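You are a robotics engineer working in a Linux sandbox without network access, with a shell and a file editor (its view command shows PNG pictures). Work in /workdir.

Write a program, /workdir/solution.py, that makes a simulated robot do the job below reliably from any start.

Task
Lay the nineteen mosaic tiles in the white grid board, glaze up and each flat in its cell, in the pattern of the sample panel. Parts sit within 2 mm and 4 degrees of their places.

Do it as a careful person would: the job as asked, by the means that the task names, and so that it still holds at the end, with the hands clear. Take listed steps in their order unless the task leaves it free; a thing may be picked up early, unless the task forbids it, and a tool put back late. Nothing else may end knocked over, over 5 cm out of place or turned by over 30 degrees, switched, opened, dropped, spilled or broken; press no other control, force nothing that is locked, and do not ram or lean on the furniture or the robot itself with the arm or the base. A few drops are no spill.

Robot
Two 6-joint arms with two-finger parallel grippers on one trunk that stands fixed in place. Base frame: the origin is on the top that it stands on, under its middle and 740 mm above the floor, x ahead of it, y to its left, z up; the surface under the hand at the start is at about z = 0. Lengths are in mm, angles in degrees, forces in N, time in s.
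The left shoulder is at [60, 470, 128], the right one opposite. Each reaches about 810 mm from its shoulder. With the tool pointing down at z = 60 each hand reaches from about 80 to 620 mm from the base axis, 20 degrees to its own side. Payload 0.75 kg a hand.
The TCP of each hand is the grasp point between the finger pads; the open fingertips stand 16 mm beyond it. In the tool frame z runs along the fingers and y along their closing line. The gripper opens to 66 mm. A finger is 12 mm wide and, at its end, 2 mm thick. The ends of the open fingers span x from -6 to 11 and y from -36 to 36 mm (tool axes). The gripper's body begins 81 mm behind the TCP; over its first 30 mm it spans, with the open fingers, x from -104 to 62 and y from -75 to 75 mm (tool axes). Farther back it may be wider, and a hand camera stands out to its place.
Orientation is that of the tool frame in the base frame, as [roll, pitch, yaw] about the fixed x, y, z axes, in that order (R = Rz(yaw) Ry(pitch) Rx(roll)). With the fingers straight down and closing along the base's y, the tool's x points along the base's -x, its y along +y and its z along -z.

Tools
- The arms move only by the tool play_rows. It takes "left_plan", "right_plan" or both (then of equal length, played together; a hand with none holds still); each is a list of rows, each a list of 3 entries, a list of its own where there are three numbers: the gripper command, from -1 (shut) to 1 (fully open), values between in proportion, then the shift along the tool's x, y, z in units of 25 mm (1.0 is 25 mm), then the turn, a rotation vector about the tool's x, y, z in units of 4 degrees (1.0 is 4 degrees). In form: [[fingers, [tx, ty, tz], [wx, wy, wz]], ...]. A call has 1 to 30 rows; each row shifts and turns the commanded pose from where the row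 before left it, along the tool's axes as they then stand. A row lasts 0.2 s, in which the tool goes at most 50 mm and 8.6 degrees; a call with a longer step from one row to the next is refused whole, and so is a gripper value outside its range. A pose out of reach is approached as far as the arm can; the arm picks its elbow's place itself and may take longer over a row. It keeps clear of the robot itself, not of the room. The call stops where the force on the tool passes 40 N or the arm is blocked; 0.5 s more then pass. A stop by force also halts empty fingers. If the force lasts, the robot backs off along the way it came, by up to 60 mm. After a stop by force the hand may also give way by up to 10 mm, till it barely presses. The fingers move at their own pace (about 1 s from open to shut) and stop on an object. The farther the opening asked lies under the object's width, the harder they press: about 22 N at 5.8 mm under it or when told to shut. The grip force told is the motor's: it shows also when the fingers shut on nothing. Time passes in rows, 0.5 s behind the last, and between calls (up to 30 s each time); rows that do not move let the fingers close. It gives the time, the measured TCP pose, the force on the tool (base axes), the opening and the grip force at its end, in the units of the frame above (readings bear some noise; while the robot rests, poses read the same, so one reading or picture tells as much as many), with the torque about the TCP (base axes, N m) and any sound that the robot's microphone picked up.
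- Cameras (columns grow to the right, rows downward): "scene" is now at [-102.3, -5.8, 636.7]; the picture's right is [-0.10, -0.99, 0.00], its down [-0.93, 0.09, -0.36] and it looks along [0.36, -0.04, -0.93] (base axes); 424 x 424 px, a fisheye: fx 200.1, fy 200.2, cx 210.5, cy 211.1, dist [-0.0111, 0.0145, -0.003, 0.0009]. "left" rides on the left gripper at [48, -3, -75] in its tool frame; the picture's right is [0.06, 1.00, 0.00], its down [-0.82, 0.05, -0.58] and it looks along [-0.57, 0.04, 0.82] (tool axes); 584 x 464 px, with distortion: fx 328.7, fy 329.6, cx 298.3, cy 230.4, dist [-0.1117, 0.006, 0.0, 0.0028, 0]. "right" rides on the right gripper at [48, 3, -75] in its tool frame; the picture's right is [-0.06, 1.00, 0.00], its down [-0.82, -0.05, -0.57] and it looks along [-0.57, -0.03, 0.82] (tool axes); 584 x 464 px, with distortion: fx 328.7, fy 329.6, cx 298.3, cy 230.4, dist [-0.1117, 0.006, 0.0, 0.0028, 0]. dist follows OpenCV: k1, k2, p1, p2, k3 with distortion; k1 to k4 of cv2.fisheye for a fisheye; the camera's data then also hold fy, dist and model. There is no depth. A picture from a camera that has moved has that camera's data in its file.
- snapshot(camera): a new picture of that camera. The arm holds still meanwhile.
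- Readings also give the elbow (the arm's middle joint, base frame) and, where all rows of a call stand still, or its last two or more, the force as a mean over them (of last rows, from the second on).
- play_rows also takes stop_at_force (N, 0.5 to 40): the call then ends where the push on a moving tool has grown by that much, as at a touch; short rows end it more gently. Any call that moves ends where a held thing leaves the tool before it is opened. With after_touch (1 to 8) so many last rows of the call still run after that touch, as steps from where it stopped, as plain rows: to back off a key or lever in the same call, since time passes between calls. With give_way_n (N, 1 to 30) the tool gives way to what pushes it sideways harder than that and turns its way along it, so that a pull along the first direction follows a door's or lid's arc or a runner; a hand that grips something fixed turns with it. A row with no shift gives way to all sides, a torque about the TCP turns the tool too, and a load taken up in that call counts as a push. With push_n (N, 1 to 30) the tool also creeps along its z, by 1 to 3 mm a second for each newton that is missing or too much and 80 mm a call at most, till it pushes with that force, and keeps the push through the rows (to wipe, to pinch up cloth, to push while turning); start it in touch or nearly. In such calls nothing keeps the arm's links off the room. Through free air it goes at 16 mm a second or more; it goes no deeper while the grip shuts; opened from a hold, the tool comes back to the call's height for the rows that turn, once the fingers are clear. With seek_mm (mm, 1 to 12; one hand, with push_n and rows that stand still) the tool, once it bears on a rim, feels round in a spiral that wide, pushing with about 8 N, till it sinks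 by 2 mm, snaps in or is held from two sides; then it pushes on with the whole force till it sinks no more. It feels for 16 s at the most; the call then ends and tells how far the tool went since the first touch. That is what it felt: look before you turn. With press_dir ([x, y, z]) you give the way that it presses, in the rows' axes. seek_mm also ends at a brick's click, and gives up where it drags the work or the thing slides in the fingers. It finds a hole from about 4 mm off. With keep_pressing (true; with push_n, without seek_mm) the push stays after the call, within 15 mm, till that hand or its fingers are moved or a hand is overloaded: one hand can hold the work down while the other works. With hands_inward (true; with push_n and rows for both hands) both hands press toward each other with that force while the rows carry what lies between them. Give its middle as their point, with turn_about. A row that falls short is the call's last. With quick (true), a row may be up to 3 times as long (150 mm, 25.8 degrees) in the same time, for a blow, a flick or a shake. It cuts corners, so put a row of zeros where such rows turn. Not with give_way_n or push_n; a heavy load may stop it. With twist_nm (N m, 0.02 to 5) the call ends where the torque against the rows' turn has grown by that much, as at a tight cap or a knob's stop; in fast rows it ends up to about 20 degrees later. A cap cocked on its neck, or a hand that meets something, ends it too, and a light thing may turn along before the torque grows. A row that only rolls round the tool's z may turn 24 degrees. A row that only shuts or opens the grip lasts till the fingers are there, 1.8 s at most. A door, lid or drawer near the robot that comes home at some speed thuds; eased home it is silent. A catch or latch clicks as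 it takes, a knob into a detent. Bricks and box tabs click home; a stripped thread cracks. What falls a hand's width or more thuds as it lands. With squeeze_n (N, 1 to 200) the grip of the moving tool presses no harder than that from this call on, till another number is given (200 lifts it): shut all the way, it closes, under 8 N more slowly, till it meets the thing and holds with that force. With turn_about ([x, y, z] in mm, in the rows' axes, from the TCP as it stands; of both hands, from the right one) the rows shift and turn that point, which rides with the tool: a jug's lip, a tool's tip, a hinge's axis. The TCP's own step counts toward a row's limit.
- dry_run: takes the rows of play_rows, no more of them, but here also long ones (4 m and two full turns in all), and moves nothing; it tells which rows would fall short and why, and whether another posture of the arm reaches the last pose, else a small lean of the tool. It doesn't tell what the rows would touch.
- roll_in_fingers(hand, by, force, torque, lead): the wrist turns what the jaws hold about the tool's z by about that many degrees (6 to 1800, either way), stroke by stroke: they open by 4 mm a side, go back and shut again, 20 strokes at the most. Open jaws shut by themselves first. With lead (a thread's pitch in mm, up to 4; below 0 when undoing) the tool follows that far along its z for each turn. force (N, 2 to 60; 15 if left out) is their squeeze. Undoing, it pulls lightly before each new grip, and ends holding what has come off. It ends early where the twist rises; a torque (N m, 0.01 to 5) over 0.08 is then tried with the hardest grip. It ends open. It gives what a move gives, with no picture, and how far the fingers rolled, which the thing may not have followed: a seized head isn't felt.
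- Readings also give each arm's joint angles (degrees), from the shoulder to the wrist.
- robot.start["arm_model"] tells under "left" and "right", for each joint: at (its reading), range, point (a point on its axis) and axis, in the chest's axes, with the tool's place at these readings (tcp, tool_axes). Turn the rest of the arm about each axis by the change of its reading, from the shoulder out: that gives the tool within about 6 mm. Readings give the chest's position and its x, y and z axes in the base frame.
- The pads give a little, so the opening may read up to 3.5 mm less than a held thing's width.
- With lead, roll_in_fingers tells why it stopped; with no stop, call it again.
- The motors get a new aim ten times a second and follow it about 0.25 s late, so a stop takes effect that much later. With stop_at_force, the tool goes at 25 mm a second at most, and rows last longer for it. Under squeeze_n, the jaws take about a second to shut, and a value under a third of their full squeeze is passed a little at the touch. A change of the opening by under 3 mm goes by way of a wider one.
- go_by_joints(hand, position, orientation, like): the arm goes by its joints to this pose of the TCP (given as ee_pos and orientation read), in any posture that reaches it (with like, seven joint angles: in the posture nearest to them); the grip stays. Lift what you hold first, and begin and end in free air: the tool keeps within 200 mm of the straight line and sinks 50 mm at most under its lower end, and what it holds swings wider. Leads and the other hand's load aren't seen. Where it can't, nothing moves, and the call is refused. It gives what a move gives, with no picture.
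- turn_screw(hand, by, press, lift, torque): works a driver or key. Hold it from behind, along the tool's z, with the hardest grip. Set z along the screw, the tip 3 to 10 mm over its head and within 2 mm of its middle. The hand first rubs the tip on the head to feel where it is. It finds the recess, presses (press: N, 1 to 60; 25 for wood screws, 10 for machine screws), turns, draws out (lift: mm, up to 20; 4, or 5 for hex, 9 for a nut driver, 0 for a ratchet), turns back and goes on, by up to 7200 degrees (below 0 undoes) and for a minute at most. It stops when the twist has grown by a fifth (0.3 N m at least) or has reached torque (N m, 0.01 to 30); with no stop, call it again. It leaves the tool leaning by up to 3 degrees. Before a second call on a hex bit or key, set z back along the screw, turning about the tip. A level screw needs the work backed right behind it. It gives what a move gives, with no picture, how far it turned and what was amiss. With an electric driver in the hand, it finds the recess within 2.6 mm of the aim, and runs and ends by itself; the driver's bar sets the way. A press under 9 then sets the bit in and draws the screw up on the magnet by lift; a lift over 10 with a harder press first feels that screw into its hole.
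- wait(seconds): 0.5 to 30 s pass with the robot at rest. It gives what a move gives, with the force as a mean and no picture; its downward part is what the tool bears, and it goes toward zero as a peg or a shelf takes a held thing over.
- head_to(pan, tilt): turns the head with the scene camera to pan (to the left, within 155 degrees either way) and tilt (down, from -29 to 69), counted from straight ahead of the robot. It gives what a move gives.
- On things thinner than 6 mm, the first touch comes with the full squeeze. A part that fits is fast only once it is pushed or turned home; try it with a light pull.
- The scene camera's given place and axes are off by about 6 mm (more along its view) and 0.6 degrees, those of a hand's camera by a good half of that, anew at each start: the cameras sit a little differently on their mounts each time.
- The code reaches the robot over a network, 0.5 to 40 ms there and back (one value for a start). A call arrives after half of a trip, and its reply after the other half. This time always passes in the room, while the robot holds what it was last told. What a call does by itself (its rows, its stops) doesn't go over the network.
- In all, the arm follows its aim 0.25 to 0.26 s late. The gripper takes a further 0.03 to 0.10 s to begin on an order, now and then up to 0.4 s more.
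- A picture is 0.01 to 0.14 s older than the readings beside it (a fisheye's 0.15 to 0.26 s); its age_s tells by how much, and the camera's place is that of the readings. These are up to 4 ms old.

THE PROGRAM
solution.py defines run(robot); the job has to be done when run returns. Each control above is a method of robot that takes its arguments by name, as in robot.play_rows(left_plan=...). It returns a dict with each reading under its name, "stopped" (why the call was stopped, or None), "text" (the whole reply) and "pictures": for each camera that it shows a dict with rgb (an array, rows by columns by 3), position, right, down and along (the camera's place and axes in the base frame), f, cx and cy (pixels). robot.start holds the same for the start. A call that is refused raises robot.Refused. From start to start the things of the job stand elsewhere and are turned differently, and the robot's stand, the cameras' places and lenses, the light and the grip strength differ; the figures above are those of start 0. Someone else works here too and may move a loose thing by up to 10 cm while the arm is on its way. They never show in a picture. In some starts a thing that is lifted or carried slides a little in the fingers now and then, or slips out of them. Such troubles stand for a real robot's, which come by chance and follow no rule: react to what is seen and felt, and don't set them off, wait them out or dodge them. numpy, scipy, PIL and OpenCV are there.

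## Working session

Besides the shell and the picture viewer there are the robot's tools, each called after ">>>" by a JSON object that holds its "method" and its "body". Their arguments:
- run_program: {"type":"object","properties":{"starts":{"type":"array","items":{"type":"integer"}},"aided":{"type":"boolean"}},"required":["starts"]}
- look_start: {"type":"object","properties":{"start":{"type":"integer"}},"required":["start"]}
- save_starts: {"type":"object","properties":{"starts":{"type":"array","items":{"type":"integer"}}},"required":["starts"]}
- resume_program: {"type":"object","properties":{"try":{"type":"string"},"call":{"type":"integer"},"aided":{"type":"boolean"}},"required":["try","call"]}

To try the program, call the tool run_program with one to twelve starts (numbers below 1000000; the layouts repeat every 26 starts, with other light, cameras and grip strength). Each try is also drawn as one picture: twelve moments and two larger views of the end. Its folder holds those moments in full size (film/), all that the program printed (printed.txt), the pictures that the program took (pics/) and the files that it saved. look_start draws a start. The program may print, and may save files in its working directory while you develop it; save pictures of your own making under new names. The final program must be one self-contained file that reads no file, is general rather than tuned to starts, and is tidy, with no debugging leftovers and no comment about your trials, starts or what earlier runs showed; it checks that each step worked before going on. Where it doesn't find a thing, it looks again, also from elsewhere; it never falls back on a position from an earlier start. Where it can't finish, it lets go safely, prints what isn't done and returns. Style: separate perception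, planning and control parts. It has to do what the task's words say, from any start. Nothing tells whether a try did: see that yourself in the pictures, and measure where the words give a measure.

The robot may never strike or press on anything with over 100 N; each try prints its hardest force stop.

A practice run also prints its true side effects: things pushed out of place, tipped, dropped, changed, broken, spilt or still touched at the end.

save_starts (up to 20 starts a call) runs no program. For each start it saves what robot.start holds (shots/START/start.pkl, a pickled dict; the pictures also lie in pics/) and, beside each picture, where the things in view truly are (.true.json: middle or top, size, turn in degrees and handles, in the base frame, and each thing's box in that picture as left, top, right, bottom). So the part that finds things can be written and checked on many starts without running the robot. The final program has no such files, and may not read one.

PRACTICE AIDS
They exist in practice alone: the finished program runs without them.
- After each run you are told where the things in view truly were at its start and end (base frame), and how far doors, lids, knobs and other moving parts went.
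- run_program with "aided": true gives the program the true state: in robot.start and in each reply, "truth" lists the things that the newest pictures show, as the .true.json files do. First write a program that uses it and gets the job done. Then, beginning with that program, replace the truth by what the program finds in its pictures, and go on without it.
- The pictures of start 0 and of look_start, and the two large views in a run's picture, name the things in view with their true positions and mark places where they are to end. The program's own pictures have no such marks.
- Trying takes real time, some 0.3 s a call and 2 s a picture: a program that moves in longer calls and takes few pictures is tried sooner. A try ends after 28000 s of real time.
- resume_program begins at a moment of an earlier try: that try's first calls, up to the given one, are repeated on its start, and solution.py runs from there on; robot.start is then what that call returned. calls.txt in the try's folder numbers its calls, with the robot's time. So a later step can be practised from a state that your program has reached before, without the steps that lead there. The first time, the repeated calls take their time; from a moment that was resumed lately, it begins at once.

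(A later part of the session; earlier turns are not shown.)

```bash
cd /workdir; cat src/c_planning.py src/d_control.py
```

```text
# ======================================================================
# Planning
# ======================================================================

GRIP_DEPTH = 7.0                  # of the fingertips under a tile's top
PITCHES = np.array([0, 10, -10, 20, -20, 30, -30]) * DEG
STEEP_PITCHES = np.array([5, -5, 15, -15, 25, -25, 35, -35, 40, -40, 45, -45]) * DEG
CARRY_HEIGHT = 60.0               # of the fingertips over the table
LOOK_BACK = 75.0
RELAY_COST = 7.0
RELAY_SPOTS = [shift(x, y, TILE_THICKNESS) for x in (-121, 121) for y in (-109, 109)]

CAMERA = np.array([48.0, 0.0, -75.0])
# Balls (x, y, z, radius) in the tool's frame that enclose the hand's body and its open fingers.
BODY = np.array([(52, 0, -81, 17), (0, -58, -90, 26), (0, 58, -90, 26), (-45, 0, -122, 22), (-88, -12, -118, 30),
                 (-88, 12, -118, 30), (0, 0, -110, 42), (0, 0, -155, 42), (0, 0, -200, 42)])
HAND = np.r_[BODY, [(x, sign * y, z, radius) for sign in (-1, 1)
                    for x, y, z, radius in ((4, 32, 10, 4), (2, 44, -25, 18), (0, 48, -55, 28))]]
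FOOT_BERTH = np.array([(-15, 0, -138, 201), (0, -34, -38, 156), (0, 34, -38, 156)])   # what the robot keeps off its feet


def box_distance(points, box):
    beyond = np.maximum(box[0] - points, points - box[1])
    return np.linalg.norm(np.maximum(beyond, 0), axis=1) + np.minimum(beyond.max(1), 0)


def hexagon_distance(points, frame):
    return (apply(inverse(frame), points) @ FLATS.T).max(1) - TILE_RADIUS


def at_height(tool, height):
    return shift(z=height - apply(tool, FINGERTIP)[2]) @ tool


def lifted(tool):
    return at_height(tool, max(CARRY_HEIGHT, apply(tool, FINGERTIP)[2]))


@dataclass(frozen=True)
class Grip:
    """How the fingers take a tile: across which flat sides, how pitched, how far off-centre and askew."""
    flat: int
    pitch: float
    slide: int = 0                # in steps of ALONG_STEP, toward the camera
    twist: float = 0.0

    @cached_property
    def tool(self):
        """The tool's pose in the tile's frame."""
        depth = min(GRIP_DEPTH, TILE_THICKNESS - 1 - FINGERTIP_WIDTH / 2 * abs(np.sin(self.pitch)))
        tips = tool_down((self.slide * ALONG_STEP, 0, -depth), self.twist, self.pitch)
        return turn(2, (self.flat * 60 - 90) * DEG) @ tips @ pose(-FINGERTIP)

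    @property
    def held(self):
        """The tile's pose in the tool's frame, once the fingers have squared it up."""
        return inverse(replace(self, twist=0.0).tool)

    @property
    def excess(self):
        """By how much the grip is too steep for the camera to guide a tile into a cell."""
        return self.pitch - np.clip(self.pitch, PITCHES.min(), PITCHES.max())

    @property
    def set_down(self):
        """A pose, in the tool's frame, to bring onto a surface; from a steep grip the tile lands edge first."""
        return replace(self, pitch=self.pitch - self.excess).held @ shift(z=-30 * abs(np.sin(self.excess)))

    def clutter(self, tile):
        """How occupied the places of the two fingers look."""
        return max(tile.clutter[flat % 6, 1 + step:4 + step].mean()
                   for flat, step in ((self.flat, -self.slide), (self.flat + 3, self.slide)))


PLAIN_GRIPS = [Grip(*style) for style in itertools.product(range(6), PITCHES)]
ODD_GRIPS = [Grip(*style) for style in itertools.product(
    range(6), np.r_[PITCHES, STEEP_PITCHES], (0, -1, 1), (0, -9 * DEG, 9 * DEG))]


@dataclass
class Move:
    cost: float
    side: str
    tile: Tile
    grip: Grip
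    cell: int = None              # None where the tile goes to a relay spot
    spot: np.ndarray = None       # where it goes, in the board's frame


class Planner:
    """Chooses grips, poses and paths that the arms reach and that keep them clear of the room."""

    def __init__(self, kinematics, panel):
        self.kinematics, self.panel = kinematics, panel
        shoulders = np.array([kin.shoulder for kin in kinematics.values()])
        self.fence = np.array([[-300, shoulders[:, 1].min() - 135], [panel[0, 3] + 95, shoulders[:, 1].max() + 135]])
        self.posts = np.array([(0, 0, z, 56) for z in range(0, 420, 35)]
                              + [(x, y, z, 74) for x, y, _ in shoulders for z in range(0, 180, 35)])
        self.rated = {}

    def widen(self, place):
        """A thing that lies somewhere shows that there is room for a hand round it."""
        self.fence = np.array([np.minimum(self.fence[0], place[:2] - 112), np.maximum(self.fence[1], place[:2] + 112)])

    def panel_distance(self, points):
        return box_distance(apply(inverse(self.panel), points), PANEL_BOX)

    def clearance(self, kin, q, tool):
        """The least room, beyond what they need, between the hand or elbow and what stands about."""
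        balls, radii = apply(tool, HAND[:, :3]), HAND[:, 3]
        elbow, foot = kin.elbow(q)[:2], np.r_[kin.shoulder[:2], 18]
        return min((balls[:, 2] - radii)[:len(BODY)].min() - 28,
                   (np.linalg.norm(apply(tool, FOOT_BERTH[:, :3]) - foot, axis=1) - FOOT_BERTH[:, 3]).min(),
                   (np.minimum(balls[:, :2] - self.fence[0], self.fence[1] - balls[:, :2]).min(1) - radii).min(),
                   np.min([elbow - self.fence[0], self.fence[1] - elbow]) - 40,
                   (self.panel_distance(balls) - radii).min() - 6,
                   (cdist(balls, self.posts[:, :3]) - radii[:, None] - self.posts[:, 3]).min())

    def strain(self, side, *tools, slack=0.0):
        """How awkward the worst of these poses is; infinite if one is out of reach or collides.
        A slack of 1 uses up part of the margins, for poses that have turned out otherwise than planned."""
        kin, worst = self.kinematics[side], 0.0
        for tool in tools:
            q = kin.joints(tool)
            leeway = kin.leeway(q)
            clearance = self.clearance(kin, q, tool) if leeway > -3.5 * DEG * slack else -np.inf
            if clearance < -5 * slack:
                return np.inf
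            worst = max(worst, (max(32 - clearance, 0) / 14) ** 2 + max(1 - leeway / (14 * DEG), 0) ** 2 * 2)
        return worst

    def route(self, side, start, end, step=32):
        """Poses, one a row, that lead from start to end, drawing the hand in, out or up where needed; or None."""
        kin, best = self.kinematics[side], (-np.inf, None)
        height = min(max(apply(t, FINGERTIP)[2] for t in (start, end)), 150)
        inward = -np.sign(kin.shoulder[1]) * 20 * DEG
        for azimuth, level, radius in [(None, None, None),
                                       *itertools.product((None, inward), (height, 200), (520, 440, 360, 290))]:
            stops = [start, end]
            if radius:
                stops[1:1] = [at_height(kin.from_polar(azimuth or polar[0], radius, 0, polar[3]) @ turn(1, np.pi), level)
                              for polar in map(kin.polar, stops)]
            poses = [tool for a, b in zip(stops, stops[1:]) for tool in kin.sweep(a, b, step)]
            joints = [kin.joints(tool) for tool in [start] + poses]
            room = [self.clearance(kin, q, tool) for q, tool in zip(joints, [start] + poses)]
            leeway = [kin.leeway(q) for q in joints]
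            if min(leeway) < min(leeway[0], leeway[-1], 0) - 2 * DEG:
                continue
            spare = min(room) - min(room[0], room[-1], 20)
            if spare > -3:
                return poses
            if spare > best[0] and min(room) > -6:
                best = spare, poses
        return best[1]

    def viewpoint(self, side, target, distance, swing=0.0, unlike=None):
        """A tool pose from which the hand camera looks down at a target, or None. With unlike,
        the place of another camera, the two see the target from clearly different directions."""
        kin, best = self.kinematics[side], (np.inf, None)
        azimuth = np.arctan2(*(target - kin.shoulder)[1::-1])
        for yaw, pitch in itertools.product((0, 25, -25, 60, -60, 100, -100, 150, -150), (20, 10, 0, -10, -20)):
            tool = tool_down(target, azimuth + swing + yaw * DEG, pitch * DEG)
            tool = tool @ shift(0.44 * distance - CAMERA[0], 0, -0.9 * distance - CAMERA[2])
            cost = abs(yaw) / 50 + (20 - pitch) / 12
            if unlike is not None:
                base = np.linalg.norm(parallax(apply(tool, CAMERA), target) - parallax(unlike, target))
                cost += 25 * max(0.62 - base, 0) if base > 0.4 else np.inf
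            if cost < best[0] and apply(tool, FINGERTIP)[2] > CARRY_HEIGHT - 1:
                cost += self.strain(side, tool)
                best = (cost, tool) if cost < best[0] else best
        return best[1]

    def calibration_poses(self, side, board, count=6):
        """Varied poses from which a hand's camera sees the board; the first has the widest view."""
        kin = self.kinematics[side]
        toward = unit((kin.shoulder - board[:3, 3]) * [1, 1, 0])
        first = self.viewpoint(side, board[:3, 3] + 40 * toward, 300)
        options = []
        for out, across, yaw, pitch, distance in itertools.product(
                (-20, 40, 80), (-60, 60), (-140, -70, 0, 70, 140), (-15, 0, 22), (190, 270)):
            target = board[:3, 3] + out * toward + across * np.cross(UP, toward)
            tool = tool_down(target, np.arctan2(-toward[1], -toward[0]) + yaw * DEG, pitch * DEG)
            tool = tool @ shift(0.5 * distance - CAMERA[0], 0, -0.866 * distance - CAMERA[2])
            if apply(tool, FINGERTIP)[2] > CARRY_HEIGHT + 15 and self.strain(side, tool) < 0.3:
                options.append(tool)
        chosen = [] if first is None else [first]
        weights = np.array([3, 2, 2, 2, 2, 0.6])
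        while options and len(chosen) < count:
            gaps = [min((np.linalg.norm((kin.joints(a) - kin.joints(b)) * weights) for b in chosen), default=0)
                    for a in options]
            chosen.append(options.pop(int(np.argmax(gaps))))
        return chosen[:1] + sorted(chosen[1:], key=lambda tool: kin.joints(tool)[5])

    def pick_cost(self, side, tile, grip, others, slack=0.0):
        tool = tile.frame @ grip.tool
        cost = self.strain(side, tool, tool @ shift(z=-LOOK_BACK), lifted(tool), slack=slack)
        if np.isinf(cost):
            return cost
        tips = apply(tool, [FINGERTIP + [x, y, 0] for x in (-6, 6) for y in (-38, -30, 30, 38)])
        blocked = any(hexagon_distance(tips, other).min() < 2 and other[2, 3] > tips[:, 2].min() - 2
                      for other in tile.neighbours(others))
        failures = sum((abs(failed[:3, 1] @ tool[:3, 1]) > 0.9) + (np.trace(failed[:3, :3].T @ tool[:3, :3]) > 2.98)
                       for failed in tile.setbacks)
        oddness = 0.8 * abs(grip.slide) + 8 * abs(grip.twist) + 30 * max(-grip.excess, 0)
        return (cost + 12 * blocked + 15 * grip.clutter(tile) + 4 * failures + oddness
                + 2 * abs(tool[2, 1]) + (tilt_of(tool) / (25 * DEG)) ** 2)

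    def grips(self, tile, others):
        """The best grip on a tile, with its cost, for each side and pitch. Steep, off-centre
        and askew grips are weighed only where no plain one is good."""
        key = (tile.frame.tobytes(), tile.clutter.tobytes(), len(tile.setbacks), len(tile.neighbours(others)),
               (self.fence // 5).tobytes())
        if key not in self.rated:
            best = self.rated[key] = {}
            sides = [side for side in SIDES if np.linalg.norm(tile.place - self.kinematics[side].shoulder) < 810]
            for choice, slack, enough in ((PLAIN_GRIPS, 0, 6), (ODD_GRIPS, 0, 25), (ODD_GRIPS, 0.9, 0)):
                for side, grip in itertools.product(sides, choice):
                    cost = self.pick_cost(side, tile, grip, others, slack)
                    if cost < best.get((side, grip.pitch), [np.inf])[0]:
                        best[side, grip.pitch] = cost, grip
                if any(cost < enough for cost, _ in best.values()):
                    break
        return self.rated[key]

    def best_drop(self, side, board, spot, held, others, slack=0.0):
        """Cost and turn of the best way to lay a held tile on a spot of the board: with
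        few tiles beside the fingers, and with the camera over the board."""
        options = []
        for k in range(6):
            tool = board @ spot @ turn(2, k * 60 * DEG) @ inverse(held)
            cost = self.strain(side, tool, lifted(tool), slack=slack)
            if cost < np.inf:
                beside = apply(tool, [FINGERTIP + [0, y, 0] for y in (-42, 42)])
                neighbours = sum(np.linalg.norm(beside[:, :2] - other[:2, 3], axis=1).min() < 32 for other in others)
                outside = np.linalg.norm(apply(tool, FINGERTIP + [50, 0, 0])[:2] - board[:2, 3]) > 130
                cost += 0.6 * neighbours + 0.7 * outside + abs(self.kinematics[side].joints(tool)[5]) / 8
            options.append((cost, k * 60 * DEG))
        return min(options)

    def ways(self, tiles, board, spot, others, cell=None):
        """The moves that bring one of the tiles straight to a spot, which may be a cell's seat."""
        drops = {}
        for tile in tiles:
            for (side, pitch), (cost, grip) in self.grips(tile, others).items():
                if cell is not None and grip.excess:
                    continue
                if (side, pitch) not in drops:
                    drops[side, pitch] = (self.best_drop(side, board, spot, Grip(0, pitch).set_down, others)[0]
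                                          + (cell is not None) * (pitch / ((14 if pitch < 0 else 18) * DEG)) ** 2)
                cost += drops[side, pitch] + 2 * len(tile.setbacks) - tile.place[1] / 400
                if cost < np.inf:
                    yield Move(cost, side, tile, grip, cell, spot)

    def free_spots(self, board, others):
        return [spot for spot in RELAY_SPOTS
                if all(np.linalg.norm((board @ spot)[:2, 3] - other[:2, 3]) > 62 for other in others)]

    def set_down(self, side, board, spots, grip, others):
        """The best of these relay spots for a held tile, and the tool's pose there; or None."""
        drops = [(*self.best_drop(side, board, spot, grip.set_down, others, 1), spot) for spot in spots]
        cost, twist, spot = min(drops, key=lambda drop: drop[0], default=(np.inf, 0, None))
        return (spot, board @ spot @ turn(2, twist) @ inverse(grip.set_down)) if cost < np.inf else None

    def moves_to(self, cell, board, candidates, others):
        """Moves that bring one of the candidates to a cell, or, where no grip suits both places,
        to a corner of the board from which it is picked up anew."""
        moves = list(self.ways(candidates, board, seat(cell), others, cell))
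        if candidates and min((move.cost for move in moves), default=np.inf) > RELAY_COST:
            for spot in self.free_spots(board, others):
                relayed = Tile(board @ spot, candidates[0].colour, 0)
                onward = min((move.cost for move in self.ways([relayed], board, seat(cell), others, cell)), default=np.inf)
                if onward < np.inf:
                    moves += [replace(move, cost=move.cost + onward + RELAY_COST)
                              for move in self.ways(candidates, board, spot, others)]
        return moves

    def next_move(self, board, wanted, tiles, laid):
        """The next move: tiles that lie astray on the cells go first, then the board is filled
        from left to right. wanted maps open cells to colours."""
        others = [tile.frame for tile in tiles] + [board @ seat(cell) for cell in laid]
        order = sorted(wanted, key=lambda cell: -(board @ seat(cell))[1, 3])
        covering = {cell: [tile for tile in tiles if np.linalg.norm((tile.frame - board @ seat(cell))[:2, 3]) < 54]
                    for cell in range(len(CELLS))}
        strays = [tile for tile in tiles if any(tile in on for on in covering.values())]
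        for group in [[tile] for tile in sorted(strays, key=lambda tile: -tile.place[2])] + [tiles]:
            for cell in order:
                fitting = [tile for tile in group if tile.colour == wanted[cell] and covering[cell] in ([], [tile])]
                moves = self.moves_to(cell, board, fitting, others)
                if moves:
                    return min(moves, key=lambda move: move.cost)
            moves = [move for spot in self.free_spots(board, others) if group is not tiles
                     for move in self.ways(group, board, spot, others)]
            if moves:
                return min(moves, key=lambda move: move.cost)
        return None


# ======================================================================
# Control
# ======================================================================

class Setback(Exception):
    """A step didn't work; the job goes on from a fresh look."""


class Arm:
    """One arm with its gripper and camera. Poses are true ones: the calibrated errors of the
    readings, the arm's sag and the friction of its joints are made up for here."""

    FULL_OPENING = 66.0
    JITTER = np.array([0.14, 0.3, 0.28, 0.13, 0.22, 0.16]) * DEG    # by which a joint misses a small step
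    JOINT_SETS = [list(s) for n in range(1, 7) for s in itertools.combinations(range(6), n)]

    def __init__(self, robot, side):
        self.robot, self.side = robot, side
        shoulder = np.add(robot.start["arm_model"][side]["point"][1], robot.start["chest position"])
        self.kin = Kinematics(np.round(shoulder))
        self.take(robot.start)
        self.given_mount = inverse(self.reading) @ View(robot.start["pictures"][side]).camera
        self.mount = self.given_mount
        self.errors = np.zeros(9)
        self.cast = np.ones(3)
        self.aim = self.reading
        self.opening = self.FULL_OPENING
        self.trim = np.zeros((2, 6))
        self.heading = np.zeros(6)

    def take(self, reply):
        rotation = Rotation.from_euler("xyz", reply[self.side + "_orientation"], degrees=True)
        self.reading = pose(reply[self.side + "_ee_pos"], rotation.as_matrix())
        self.width = reply[self.side + "_gripper_width"]

    @property
    def q(self):
        """The joint angles as read."""
        return self.kin.joints(self.reading)

    @property
    def tool(self):
        return self.kin.forward(self.q + self.kin.error(self.q, self.errors))

    def joints_for(self, tool):
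        q = self.kin.joints(tool)
        return q - self.kin.error(q - self.errors[:6], self.errors)

    def look(self):
        view = View(self.robot.snapshot(camera=self.side)["pictures"][self.side], self.cast)
        view.camera = self.tool @ self.mount
        hide_fingers(view, self.tool, self.width)
        trace('look', self, view)
        return view

    def lead(self, q):
        """How far each joint's aim must lie from q to get there, going the way it is heading."""
        upper, forearm, hand = self.kin.levers(q)
        load = upper + 0.65 * forearm + 0.25 * hand
        sag = np.array([0, 3.45 * load + 0.06, 2.3 * forearm - 0.27, 0, 1.3 * hand + 0.05, 0])
        friction = np.array([0.21, 1.82 * abs(load) + 0.465, 0.45, 0.14, 0.24, 0.14])
        trim = self.trim.mean(0) + self.heading * (self.trim[1] - self.trim[0]) / 2
        return (self.heading * friction - sag) * DEG + trim

    def anchor(self, aim):
        """Goes by the joints to a pose in free air, after which the commanded pose is known for sure."""
        angles = Rotation.from_matrix(aim[:3, :3]).as_euler("xyz", degrees=True)
        try:
            self.take(self.robot.go_by_joints(hand=self.side, position=aim[:3, 3].tolist(), orientation=angles.tolist()))
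            self.aim = aim
        except self.robot.Refused:
            trace('REFUSED', self.side)
            self.aim = self.kin.forward(self.q + self.lead(self.q))

    def play(self, aims):
        rows, fingers = [], 2 * self.opening / self.FULL_OPENING - 1
        for aim in aims:
            origin, step = self.aim, inverse(self.aim) @ aim
            vector = np.r_[step[:3, 3], rotation_vector(step)]
            parts = int(max(np.linalg.norm(vector[:3]) / 48, np.linalg.norm(vector[3:]) / (8.4 * DEG))) + 1
            for k in range(1, parts + 1):
                step = inverse(self.aim) @ origin @ motion(vector * k / parts)
                rows.append([fingers, (step[:3, 3] / 25).tolist(), (rotation_vector(step) / (4 * DEG)).tolist()])
                self.aim = origin @ motion(vector * k / parts)
        for k in range(0, len(rows), 30):
            reply = self.robot.play_rows(**{self.side + "_plan": rows[k:k + 30]})
            self.take(reply)
            trace('reply', reply)
            if reply["stopped"] or "out of reach" in reply["text"]:
                self.resync()
                raise Setback(f"the {self.side} arm was stopped: {reply['stopped'] or 'out of reach'}")
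        if np.abs(self.kin.joints(self.aim) - self.q - self.lead(self.q)).max() > 4 * DEG:
            self.resync()
            raise Setback(f"the {self.side} arm fell short of its aim")

    def resync(self):
        """After a stop the commanded pose is unknown: rises a little if low, and sets it anew."""
        fingers = 2 * self.opening / self.FULL_OPENING - 1
        rise = np.clip(CARRY_HEIGHT - apply(self.tool, FINGERTIP)[2], 0, 45)
        row = [fingers, (self.reading[2, :3] * rise / 3 / 25).tolist(), [0, 0, 0]]
        self.take(self.robot.play_rows(**{self.side + "_plan": [row] * 3}))
        self.heading, self.trim = np.zeros(6), np.zeros((2, 6))
        self.anchor(self.kin.forward(self.q + self.lead(self.q)))

    def follow(self, poses):
        """Goes through the poses, one a row."""
        start = q = self.q
        aims = []
        for tool in poses:
            following = self.joints_for(tool)
            self.heading = np.where(abs(following - q) > 0.04 * DEG, np.sign(following - q), self.heading)
            q = following
            aims.append(self.kin.forward(q + self.lead(q)))
        self.play(aims + aims[-1:])
        trace('move', self, start, q, 'follow')

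    def glide(self, target, step=8.0):
        """Goes to a nearby pose in a straight line."""
        start = self.tool
        way = difference(target, start)
        count = int(max(np.linalg.norm(way[:3]) / step, np.linalg.norm(way[3:]) / (3 * DEG))) + 1
        self.follow([pose(start[:3, 3] + t * way[:3], motion(t * way)[:3, :3] @ start[:3, :3])
                     for t in np.arange(1, count + 1) / count])

    def settle(self, target, point, tolerance, tries=8):
        """Corrects the pose of a point of the tool with the joints that disturb it least. The tolerance is
        for level offset, height, tilt and yaw; returns the miss that is left, in tolerances."""
        tolerance = np.array(tolerance)[[0, 0, 1, 2, 2, 3]]
        for attempt in range(tries + 1):
            error = difference(target @ point, self.tool @ point) / tolerance
            miss = max(np.hypot(*error[:2]), abs(error[2]), np.hypot(*error[3:5]), abs(error[5]))
            if miss <= 1 or attempt == tries:
                trace('settled', attempt, round(miss, 2), error * tolerance * [1, 1, 1, 57.3, 57.3, 57.3])
                return miss
            q = self.q
            effect = self.kin.jacobian(self.kin.joints(self.tool), point) / tolerance[:, None]
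            best, step = np.inf, None
            for joints in self.JOINT_SETS:
                columns = effect[:, joints]
                change = np.linalg.lstsq(columns, error, rcond=None)[0]
                cost = np.sum((columns @ change - error) ** 2) + np.sum((columns * self.JITTER[joints]) ** 2)
                if cost < best:
                    best, step = cost, np.zeros(6)
                    step[joints] = change
            step *= min(1, 4 * DEG / (abs(step).max() + 1e-9))
            self.heading = np.sign(step)
            self.play([self.kin.forward(q + step + self.lead(q + step))])
            trace('move', self, q, q + step, 'settle')
            self.learn(q)

    def learn(self, start):
        """Adjusts the leads of the joints that were just driven to what they showed."""
        miss = self.kin.joints(self.aim) - self.q - self.lead(self.q)
        moved = (self.q - start) * self.heading > 0.05 * DEG
        for j in np.flatnonzero(self.heading):
            if moved[j] or miss[j] * self.heading[j] > 0:
                way = int(self.heading[j] > 0)
                self.trim[way, j] += 0.4 * miss[j]
                self.trim[1 - way, j] += 0.2 * miss[j]
        self.trim = np.clip(self.trim, -0.8 * DEG, 0.8 * DEG)

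    def open_to(self, opening):
        self.opening = opening
        self.play([self.aim])
        trace('opening', opening, self.width)

    @property
    def holds_tile(self):
        return self.opening == 0 and 2 * TILE_RADIUS - 6 < self.width < 2 * TILE_RADIUS + 2.5
```

```bash
cd /workdir; sed -n 1,290p src/e_task.py
```

```text
# ======================================================================
# The job
# ======================================================================

RELEASE_GAP = 6.5                 # a tile is let go just over the ribs, which guide it in
RELEASE_OPENING = 2 * TILE_RADIUS + 4.5
NARROW_OPENING = 2 * TILE_RADIUS + 8
FOOT_RADIUS = 105.0
DISTRUST = 4                      # failed grips after which a tile may be no tile
PATIENCE = 45                     # steps without progress after which the job is given up
HEAD_POSES = ((0, 55), (12, 46), (-12, 64))
WORK_AREA = np.array([[70, -705, -100], [745, 705, 100]])
TABLE_SPOTS = np.array([(x, y, TILE_LEVEL) for x in range(130, 660, 58) for y in range(-580, 621, 60)], float)


@dataclass
class Load:
    tile: Tile                    # as it lay
    grip: Grip
    tool: np.ndarray              # the tool's pose when it was picked up
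    held: np.ndarray              # the tile's pose in the tool's frame


class Job:
    def __init__(self, robot):
        self.robot = robot
        self.arms = {side: Arm(robot, side) for side in SIDES}
        self.active = None
        self.planner = self.board = self.pattern = None
        self.tiles = []           # loose tiles
        self.laid = {}            # cell -> colour
        self.unchecked = set()    # cells whose tile hasn't been seen to lie flat
        self.unfound = Counter()  # colours that the last search didn't find
        self.load = None
        self.troubles = 0         # steps since the last progress
        self.last_setback = Setback("no progress is made")

    # ---------------------------------------------------------------- moving about

    def rest_pose(self, arm):
        x, y, _ = arm.kin.shoulder
        return tool_down((x + 190, y + np.sign(y) * 20, 270), 0)

    def rise(self, arm):
        if apply(arm.tool, FINGERTIP)[2] < CARRY_HEIGHT - 6:
            arm.glide(lifted(arm.tool))

    def travel(self, arm, target):
        self.rise(arm)
        poses = self.planner.route(arm.side, arm.tool, target)
        if poses is None:
            raise Setback(f"no clear way for the {arm.side} arm")
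        arm.follow(poses)

    def use(self, side):
        """The arm of that side, with the other one out of its way; None puts both at rest."""
        if self.active not in (None, side):
            arm = self.arms[self.active]
            self.travel(arm, self.rest_pose(arm))
            arm.anchor(arm.aim)
        self.active = side
        return self.arms.get(side)

    def look_at(self, target, distance, swing=0.0, unlike=None):
        """Points a hand camera at a target, facing by swing away from the arm's line, or with None
        as it faces now; returns its picture, or None."""
        def remoteness(side):
            return np.linalg.norm(target - self.arms[side].kin.shoulder) - 130 * (side == self.active)

        for side in sorted(SIDES, key=remoteness):
            arm = self.arms[side]
            facing = arm.kin.polar(arm.tool)[3] if swing is None else swing
            tool = self.planner.viewpoint(side, target, distance, facing, unlike)
            if tool is not None:
                self.travel(self.use(side), tool)
                return arm.look()
        return None

    # ---------------------------------------------------------------- getting to know the place

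    def overviews(self):
        for pan, tilt in HEAD_POSES:
            self.robot.head_to(pan=pan, tilt=tilt)
            yield View(self.robot.snapshot(camera="scene")["pictures"]["scene"])

    def read_sample(self):
        for view in self.overviews():
            board, panel = find_board(view, np.arange(0, 180, 2) * DEG), find_panel(view)
            if board is not None and panel is not None:
                break
        else:
            raise Setback("the grid board or the sample panel can't be seen")
        sample = read_pattern(view, panel)
        twist = np.round((yaw_of(board) - np.arctan2(panel[1, 0], panel[0, 0])) / (60 * DEG)) * 60 * DEG
        self.pattern = {cell: sample[np.linalg.norm(CELLS - spot, axis=1).argmin()]
                        for cell, spot in enumerate(apply(turn(2, twist), CELLS))}
        self.board = board
        self.planner = Planner({side: arm.kin for side, arm in self.arms.items()}, panel)
        trace('sample', ''.join(c[0] for c in sample), board[:3, 3], yaw_of(board) / DEG, panel[:3, 3])

    def find_board_again(self):
        for view in self.overviews():
            board = find_board(view, yaw_of(self.board) + np.arange(-60, 61, 2) * DEG)
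            if board is not None:
                trace('board again', board[:3, 3], yaw_of(board) / DEG)
                if np.linalg.norm(board[:3, 3] - self.board[:3, 3]) > 22 or abs(wrap(yaw_of(board) - yaw_of(self.board))) > 4 * DEG:
                    self.board = board
                return
        raise Setback("the grid board can't be seen")

    def calibrate_arms(self):
        sightings, rough = [], self.board
        for side in SIDES[::-1]:
            arm, offsets, whites = self.use(side), [], []
            for tool in self.planner.calibration_poses(side, self.board):
                self.travel(arm, tool)
                view = arm.look()
                fingers = fit_fingers(view, arm.tool, arm.width)
                if fingers.score > 0.6:
                    offsets.append((inverse(arm.tool) @ fingers.frame)[:3, 3] + (arm.given_mount - arm.mount)[:3, 3])
                    arm.mount = pose(-np.median(offsets, 0)) @ arm.given_mount
                    view.camera, view.hidden[:] = arm.tool @ arm.mount, 0
                    hide_fingers(view, arm.tool, arm.width)
                fit = locate_board(view, self.board, {}, 30 if whites else 80)
                if fit is None or not offsets:
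                    continue
                whites.append(np.median([face_colour(view, fit.frame @ pose(cell)) for cell in CELLS
                                         if view.sees(view.project(cell, fit.frame))], 0))
                sightings.append((side, arm.kin, arm.q, inverse(fit.frame) @ arm.tool))
                errors, self.board, misfit = calibrate(sightings, rough)
                for other in self.arms.values():
                    other.errors = errors[other.side]
                trace('calibrated', side, round(misfit, 1), errors[side] / DEG, self.board[:3, 3], round(yaw_of(self.board) / DEG, 1), offsets[-1])
            if len(whites) < 3 or misfit > 8:
                raise Setback(f"the {side} hand's camera doesn't show the board where it should be")
            white = arm.cast * np.median(whites, 0)
            arm.cast = white / white.mean()
        self.planner.panel = shift(*(self.board - rough)[:2, 3]) @ self.planner.panel

    def prepare(self):
        for arm in self.arms.values():
            arm.anchor(self.rest_pose(arm))
        for attempts_left in (2, 1, 0):
            try:
                self.use(None)
                self.read_sample()
                return self.calibrate_arms()
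            except Setback as setback:
                trace('SETBACK', setback)
                if not attempts_left:
                    raise

    # ---------------------------------------------------------------- keeping track of the tiles

    @property
    def wanted(self):
        return {cell: colour for cell, colour in self.pattern.items() if cell not in self.laid}

    @property
    def obstacles(self):
        return [tile.frame for tile in self.tiles] + [self.board @ seat(cell) for cell in self.laid]

    def missing(self):
        return Counter(self.wanted.values()) - Counter(tile.colour for tile in self.tiles if len(tile.setbacks) < DISTRUST)

    def over_cells(self, place, margin=54):
        return np.linalg.norm(apply(self.board, CELLS)[:, :2] - place[:2], axis=1).min() < margin

    def notice(self, view, around=None):
        """Takes note of the loose tiles in a picture, or of those around a place, and returns them."""
        board = None
        if around is None or self.over_cells(around, 90):
            board = locate_board(view, self.board, self.laid, 10)

        def loose(frame, colour):
            place = frame[:3, 3]
            if around is not None and np.linalg.norm(place[:2] - around[:2]) > 75:
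                return False
            if box_distance([place], WORK_AREA)[0] > 0 or self.planner.panel_distance([place])[0] < 10:
                return False
            if not self.over_cells(place, 30):
                return True
            if board is None:
                return False
            cell = cell_taken_for(view, board.frame, self.laid, frame, colour)
            known = any(np.linalg.norm(tile.place[:2] - place[:2]) < 12 for tile in self.tiles)
            return cell is None or known and cell not in self.laid

        noticed = []
        for tile in find_tiles(view, loose):
            known = min(self.tiles, key=lambda other: np.linalg.norm(other.place[:2] - tile.place[:2]), default=None)
            if known is None or np.linalg.norm(known.place[:2] - tile.place[:2]) > 36:
                self.tiles.append(tile)
                known = tile
            elif tile.distance < known.distance + 30 or around is not None:
                vars(known).update(vars(tile), setbacks=known.setbacks)
            if tilt_of(tile.frame) < STEEPEST:
                self.planner.widen(tile.place)
            noticed.append(known)
            trace('tile', tile)
        return noticed

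    def search(self):
        """Looks over the table, and again from other sides, till the tiles for all open cells are known."""
        spots = TABLE_SPOTS[self.planner.panel_distance(TABLE_SPOTS) > 25]
        spots = spots[np.min([np.linalg.norm(spots - arm.kin.shoulder * [1, 1, 0], axis=1) for arm in self.arms.values()], 0) > 115]
        for distance, swing in ((330, 0), (260, 35 * DEG), (260, -35 * DEG)):
            unseen = spots
            while len(unseen) and self.missing():
                hand = self.arms[self.active or SIDES[0]].tool[:3, 3]
                gaps = np.linalg.norm(unseen[:, None] - unseen, axis=2)
                target = unseen[np.argmax((gaps < 0.45 * distance).sum(1) - np.linalg.norm(unseen - hand, axis=1) / 25)]
                done = np.linalg.norm(unseen - target, axis=1) < 70
                view = self.look_at(target, distance, swing)
                if view is not None:
                    self.notice(view)
                    done |= view.sees(view.project(unseen[:, None] + hexagon(30))).all(1) & (
                        np.linalg.norm(unseen - view.camera[:3, 3], axis=1) < 1.35 * distance)
                unseen = unseen[~done]
            trace('searched', len(self.tiles), dict(self.missing()))
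            if not self.missing():
                break
            self.use(None)
            self.find_board_again()
        self.unfound = self.missing()

    # ---------------------------------------------------------------- picking and laying

    def take_aim(self, arm, move):
        """Looks at the tile from above its grip; False if it lies otherwise than the plan assumed."""
        tile, before = move.tile, replace(move.tile)
        if arm.opening < arm.FULL_OPENING:
            arm.open_to(arm.FULL_OPENING)
        self.travel(arm, tile.frame @ move.grip.tool @ shift(z=-LOOK_BACK))
        view = arm.look()
        if tile not in self.notice(view, before.place):
            frame = refit_tile(view, before.frame, tile.colour, 5)
            if frame is None or self.over_cells(frame[:3, 3], 30):
                self.tiles.remove(tile)
                raise Setback("a tile is no longer where it was")
            vars(tile).update(vars(describe(view, frame, tile.colour)), setbacks=tile.setbacks)
        move.grip = replace(move.grip, flat=int(np.argmax(FLATS @ tile.frame[:3, :3].T @ arm.tool[:3, 1])))
        cost = self.planner.pick_cost(arm.side, tile, move.grip, self.obstacles, 1.2)
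        best = self.planner.grips(tile, self.obstacles).get((arm.side, move.grip.pitch), [np.inf])[0]
        trace('aim', round(cost, 1), round(best, 1), tile.clutter.mean(1), move.grip)
        return (tile.colour == before.colour and np.linalg.norm(tile.place - before.place) < 25
                and cost < min(best + 8, np.inf) and (cost < best + 1.5 < 8 or before.distance < 220))

    def approach(self, arm, tile, grip):
        """Brings the open fingers just over a tile and fits its pose from there, unless the view is too flat."""
        for _ in range(3):
            arm.glide(tile.frame @ shift(z=GRIP_DEPTH + 13) @ grip.tool, 14)
            if grip.excess < 0:
                return
            frame = refit_tile(arm.look(), tile.frame, tile.colour, 2.5)
            if frame is None:
                raise Setback("a tile can't be made out from close by")
            tile.frame = frame
            offset = apply(arm.tool, FINGERTIP) - apply(frame @ shift(z=GRIP_DEPTH + 13) @ grip.tool, FINGERTIP)
            trace('near', offset, round(tilt_of(frame) / DEG, 1), frame[:3, 3])
            if np.linalg.norm(np.cross(offset, frame[:3, 2])) < 5:
                return

    def pick(self, arm, move):
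        """Grips a tile, and draws one that lies against the arm's foot away from it."""
        tile, hold, tips = move.tile, move.grip.tool, pose(FINGERTIP)
        self.approach(arm, tile, move.grip)
        if tile.setbacks or move.grip.clutter(tile):
            arm.open_to(NARROW_OPENING)
            arm.settle(tile.frame @ shift(z=GRIP_DEPTH + 7) @ hold, tips, (1.0, 1.5, 2 * DEG, 2 * DEG), 4)
        target = tile.frame @ hold
        arm.glide(tile.frame @ shift(z=3) @ hold, 6)
        arm.settle(target, tips, (1.6, 1.0, 1.8 * DEG, 2 * DEG), 6)
        miss = difference(arm.tool @ tips, target @ tips)
        if abs(miss[:3] @ tile.frame[:3, 2]) > 2.2 or np.linalg.norm(miss[:3]) > 4.5:
            raise Setback("the fingers don't get down beside a tile")
        arm.open_to(0)
        if not arm.holds_tile:
            arm.open_to(arm.FULL_OPENING)
            raise Setback("the fingers didn't close on a tile")
        self.tiles.remove(tile)
        self.load = Load(tile, move.grip, arm.tool, move.grip.held)
        from_foot = (tile.place - arm.kin.shoulder) * [1, 1, 0]
        if np.linalg.norm(from_foot) < FOOT_RADIUS + 40:
            arm.glide(pose(4 * unit(from_foot) + 2 * UP) @ arm.tool)

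    def see_load(self, arm, settled=False):
        """Finds the carried tile's pose in the fingers; returns the picture with that tile masked."""
```

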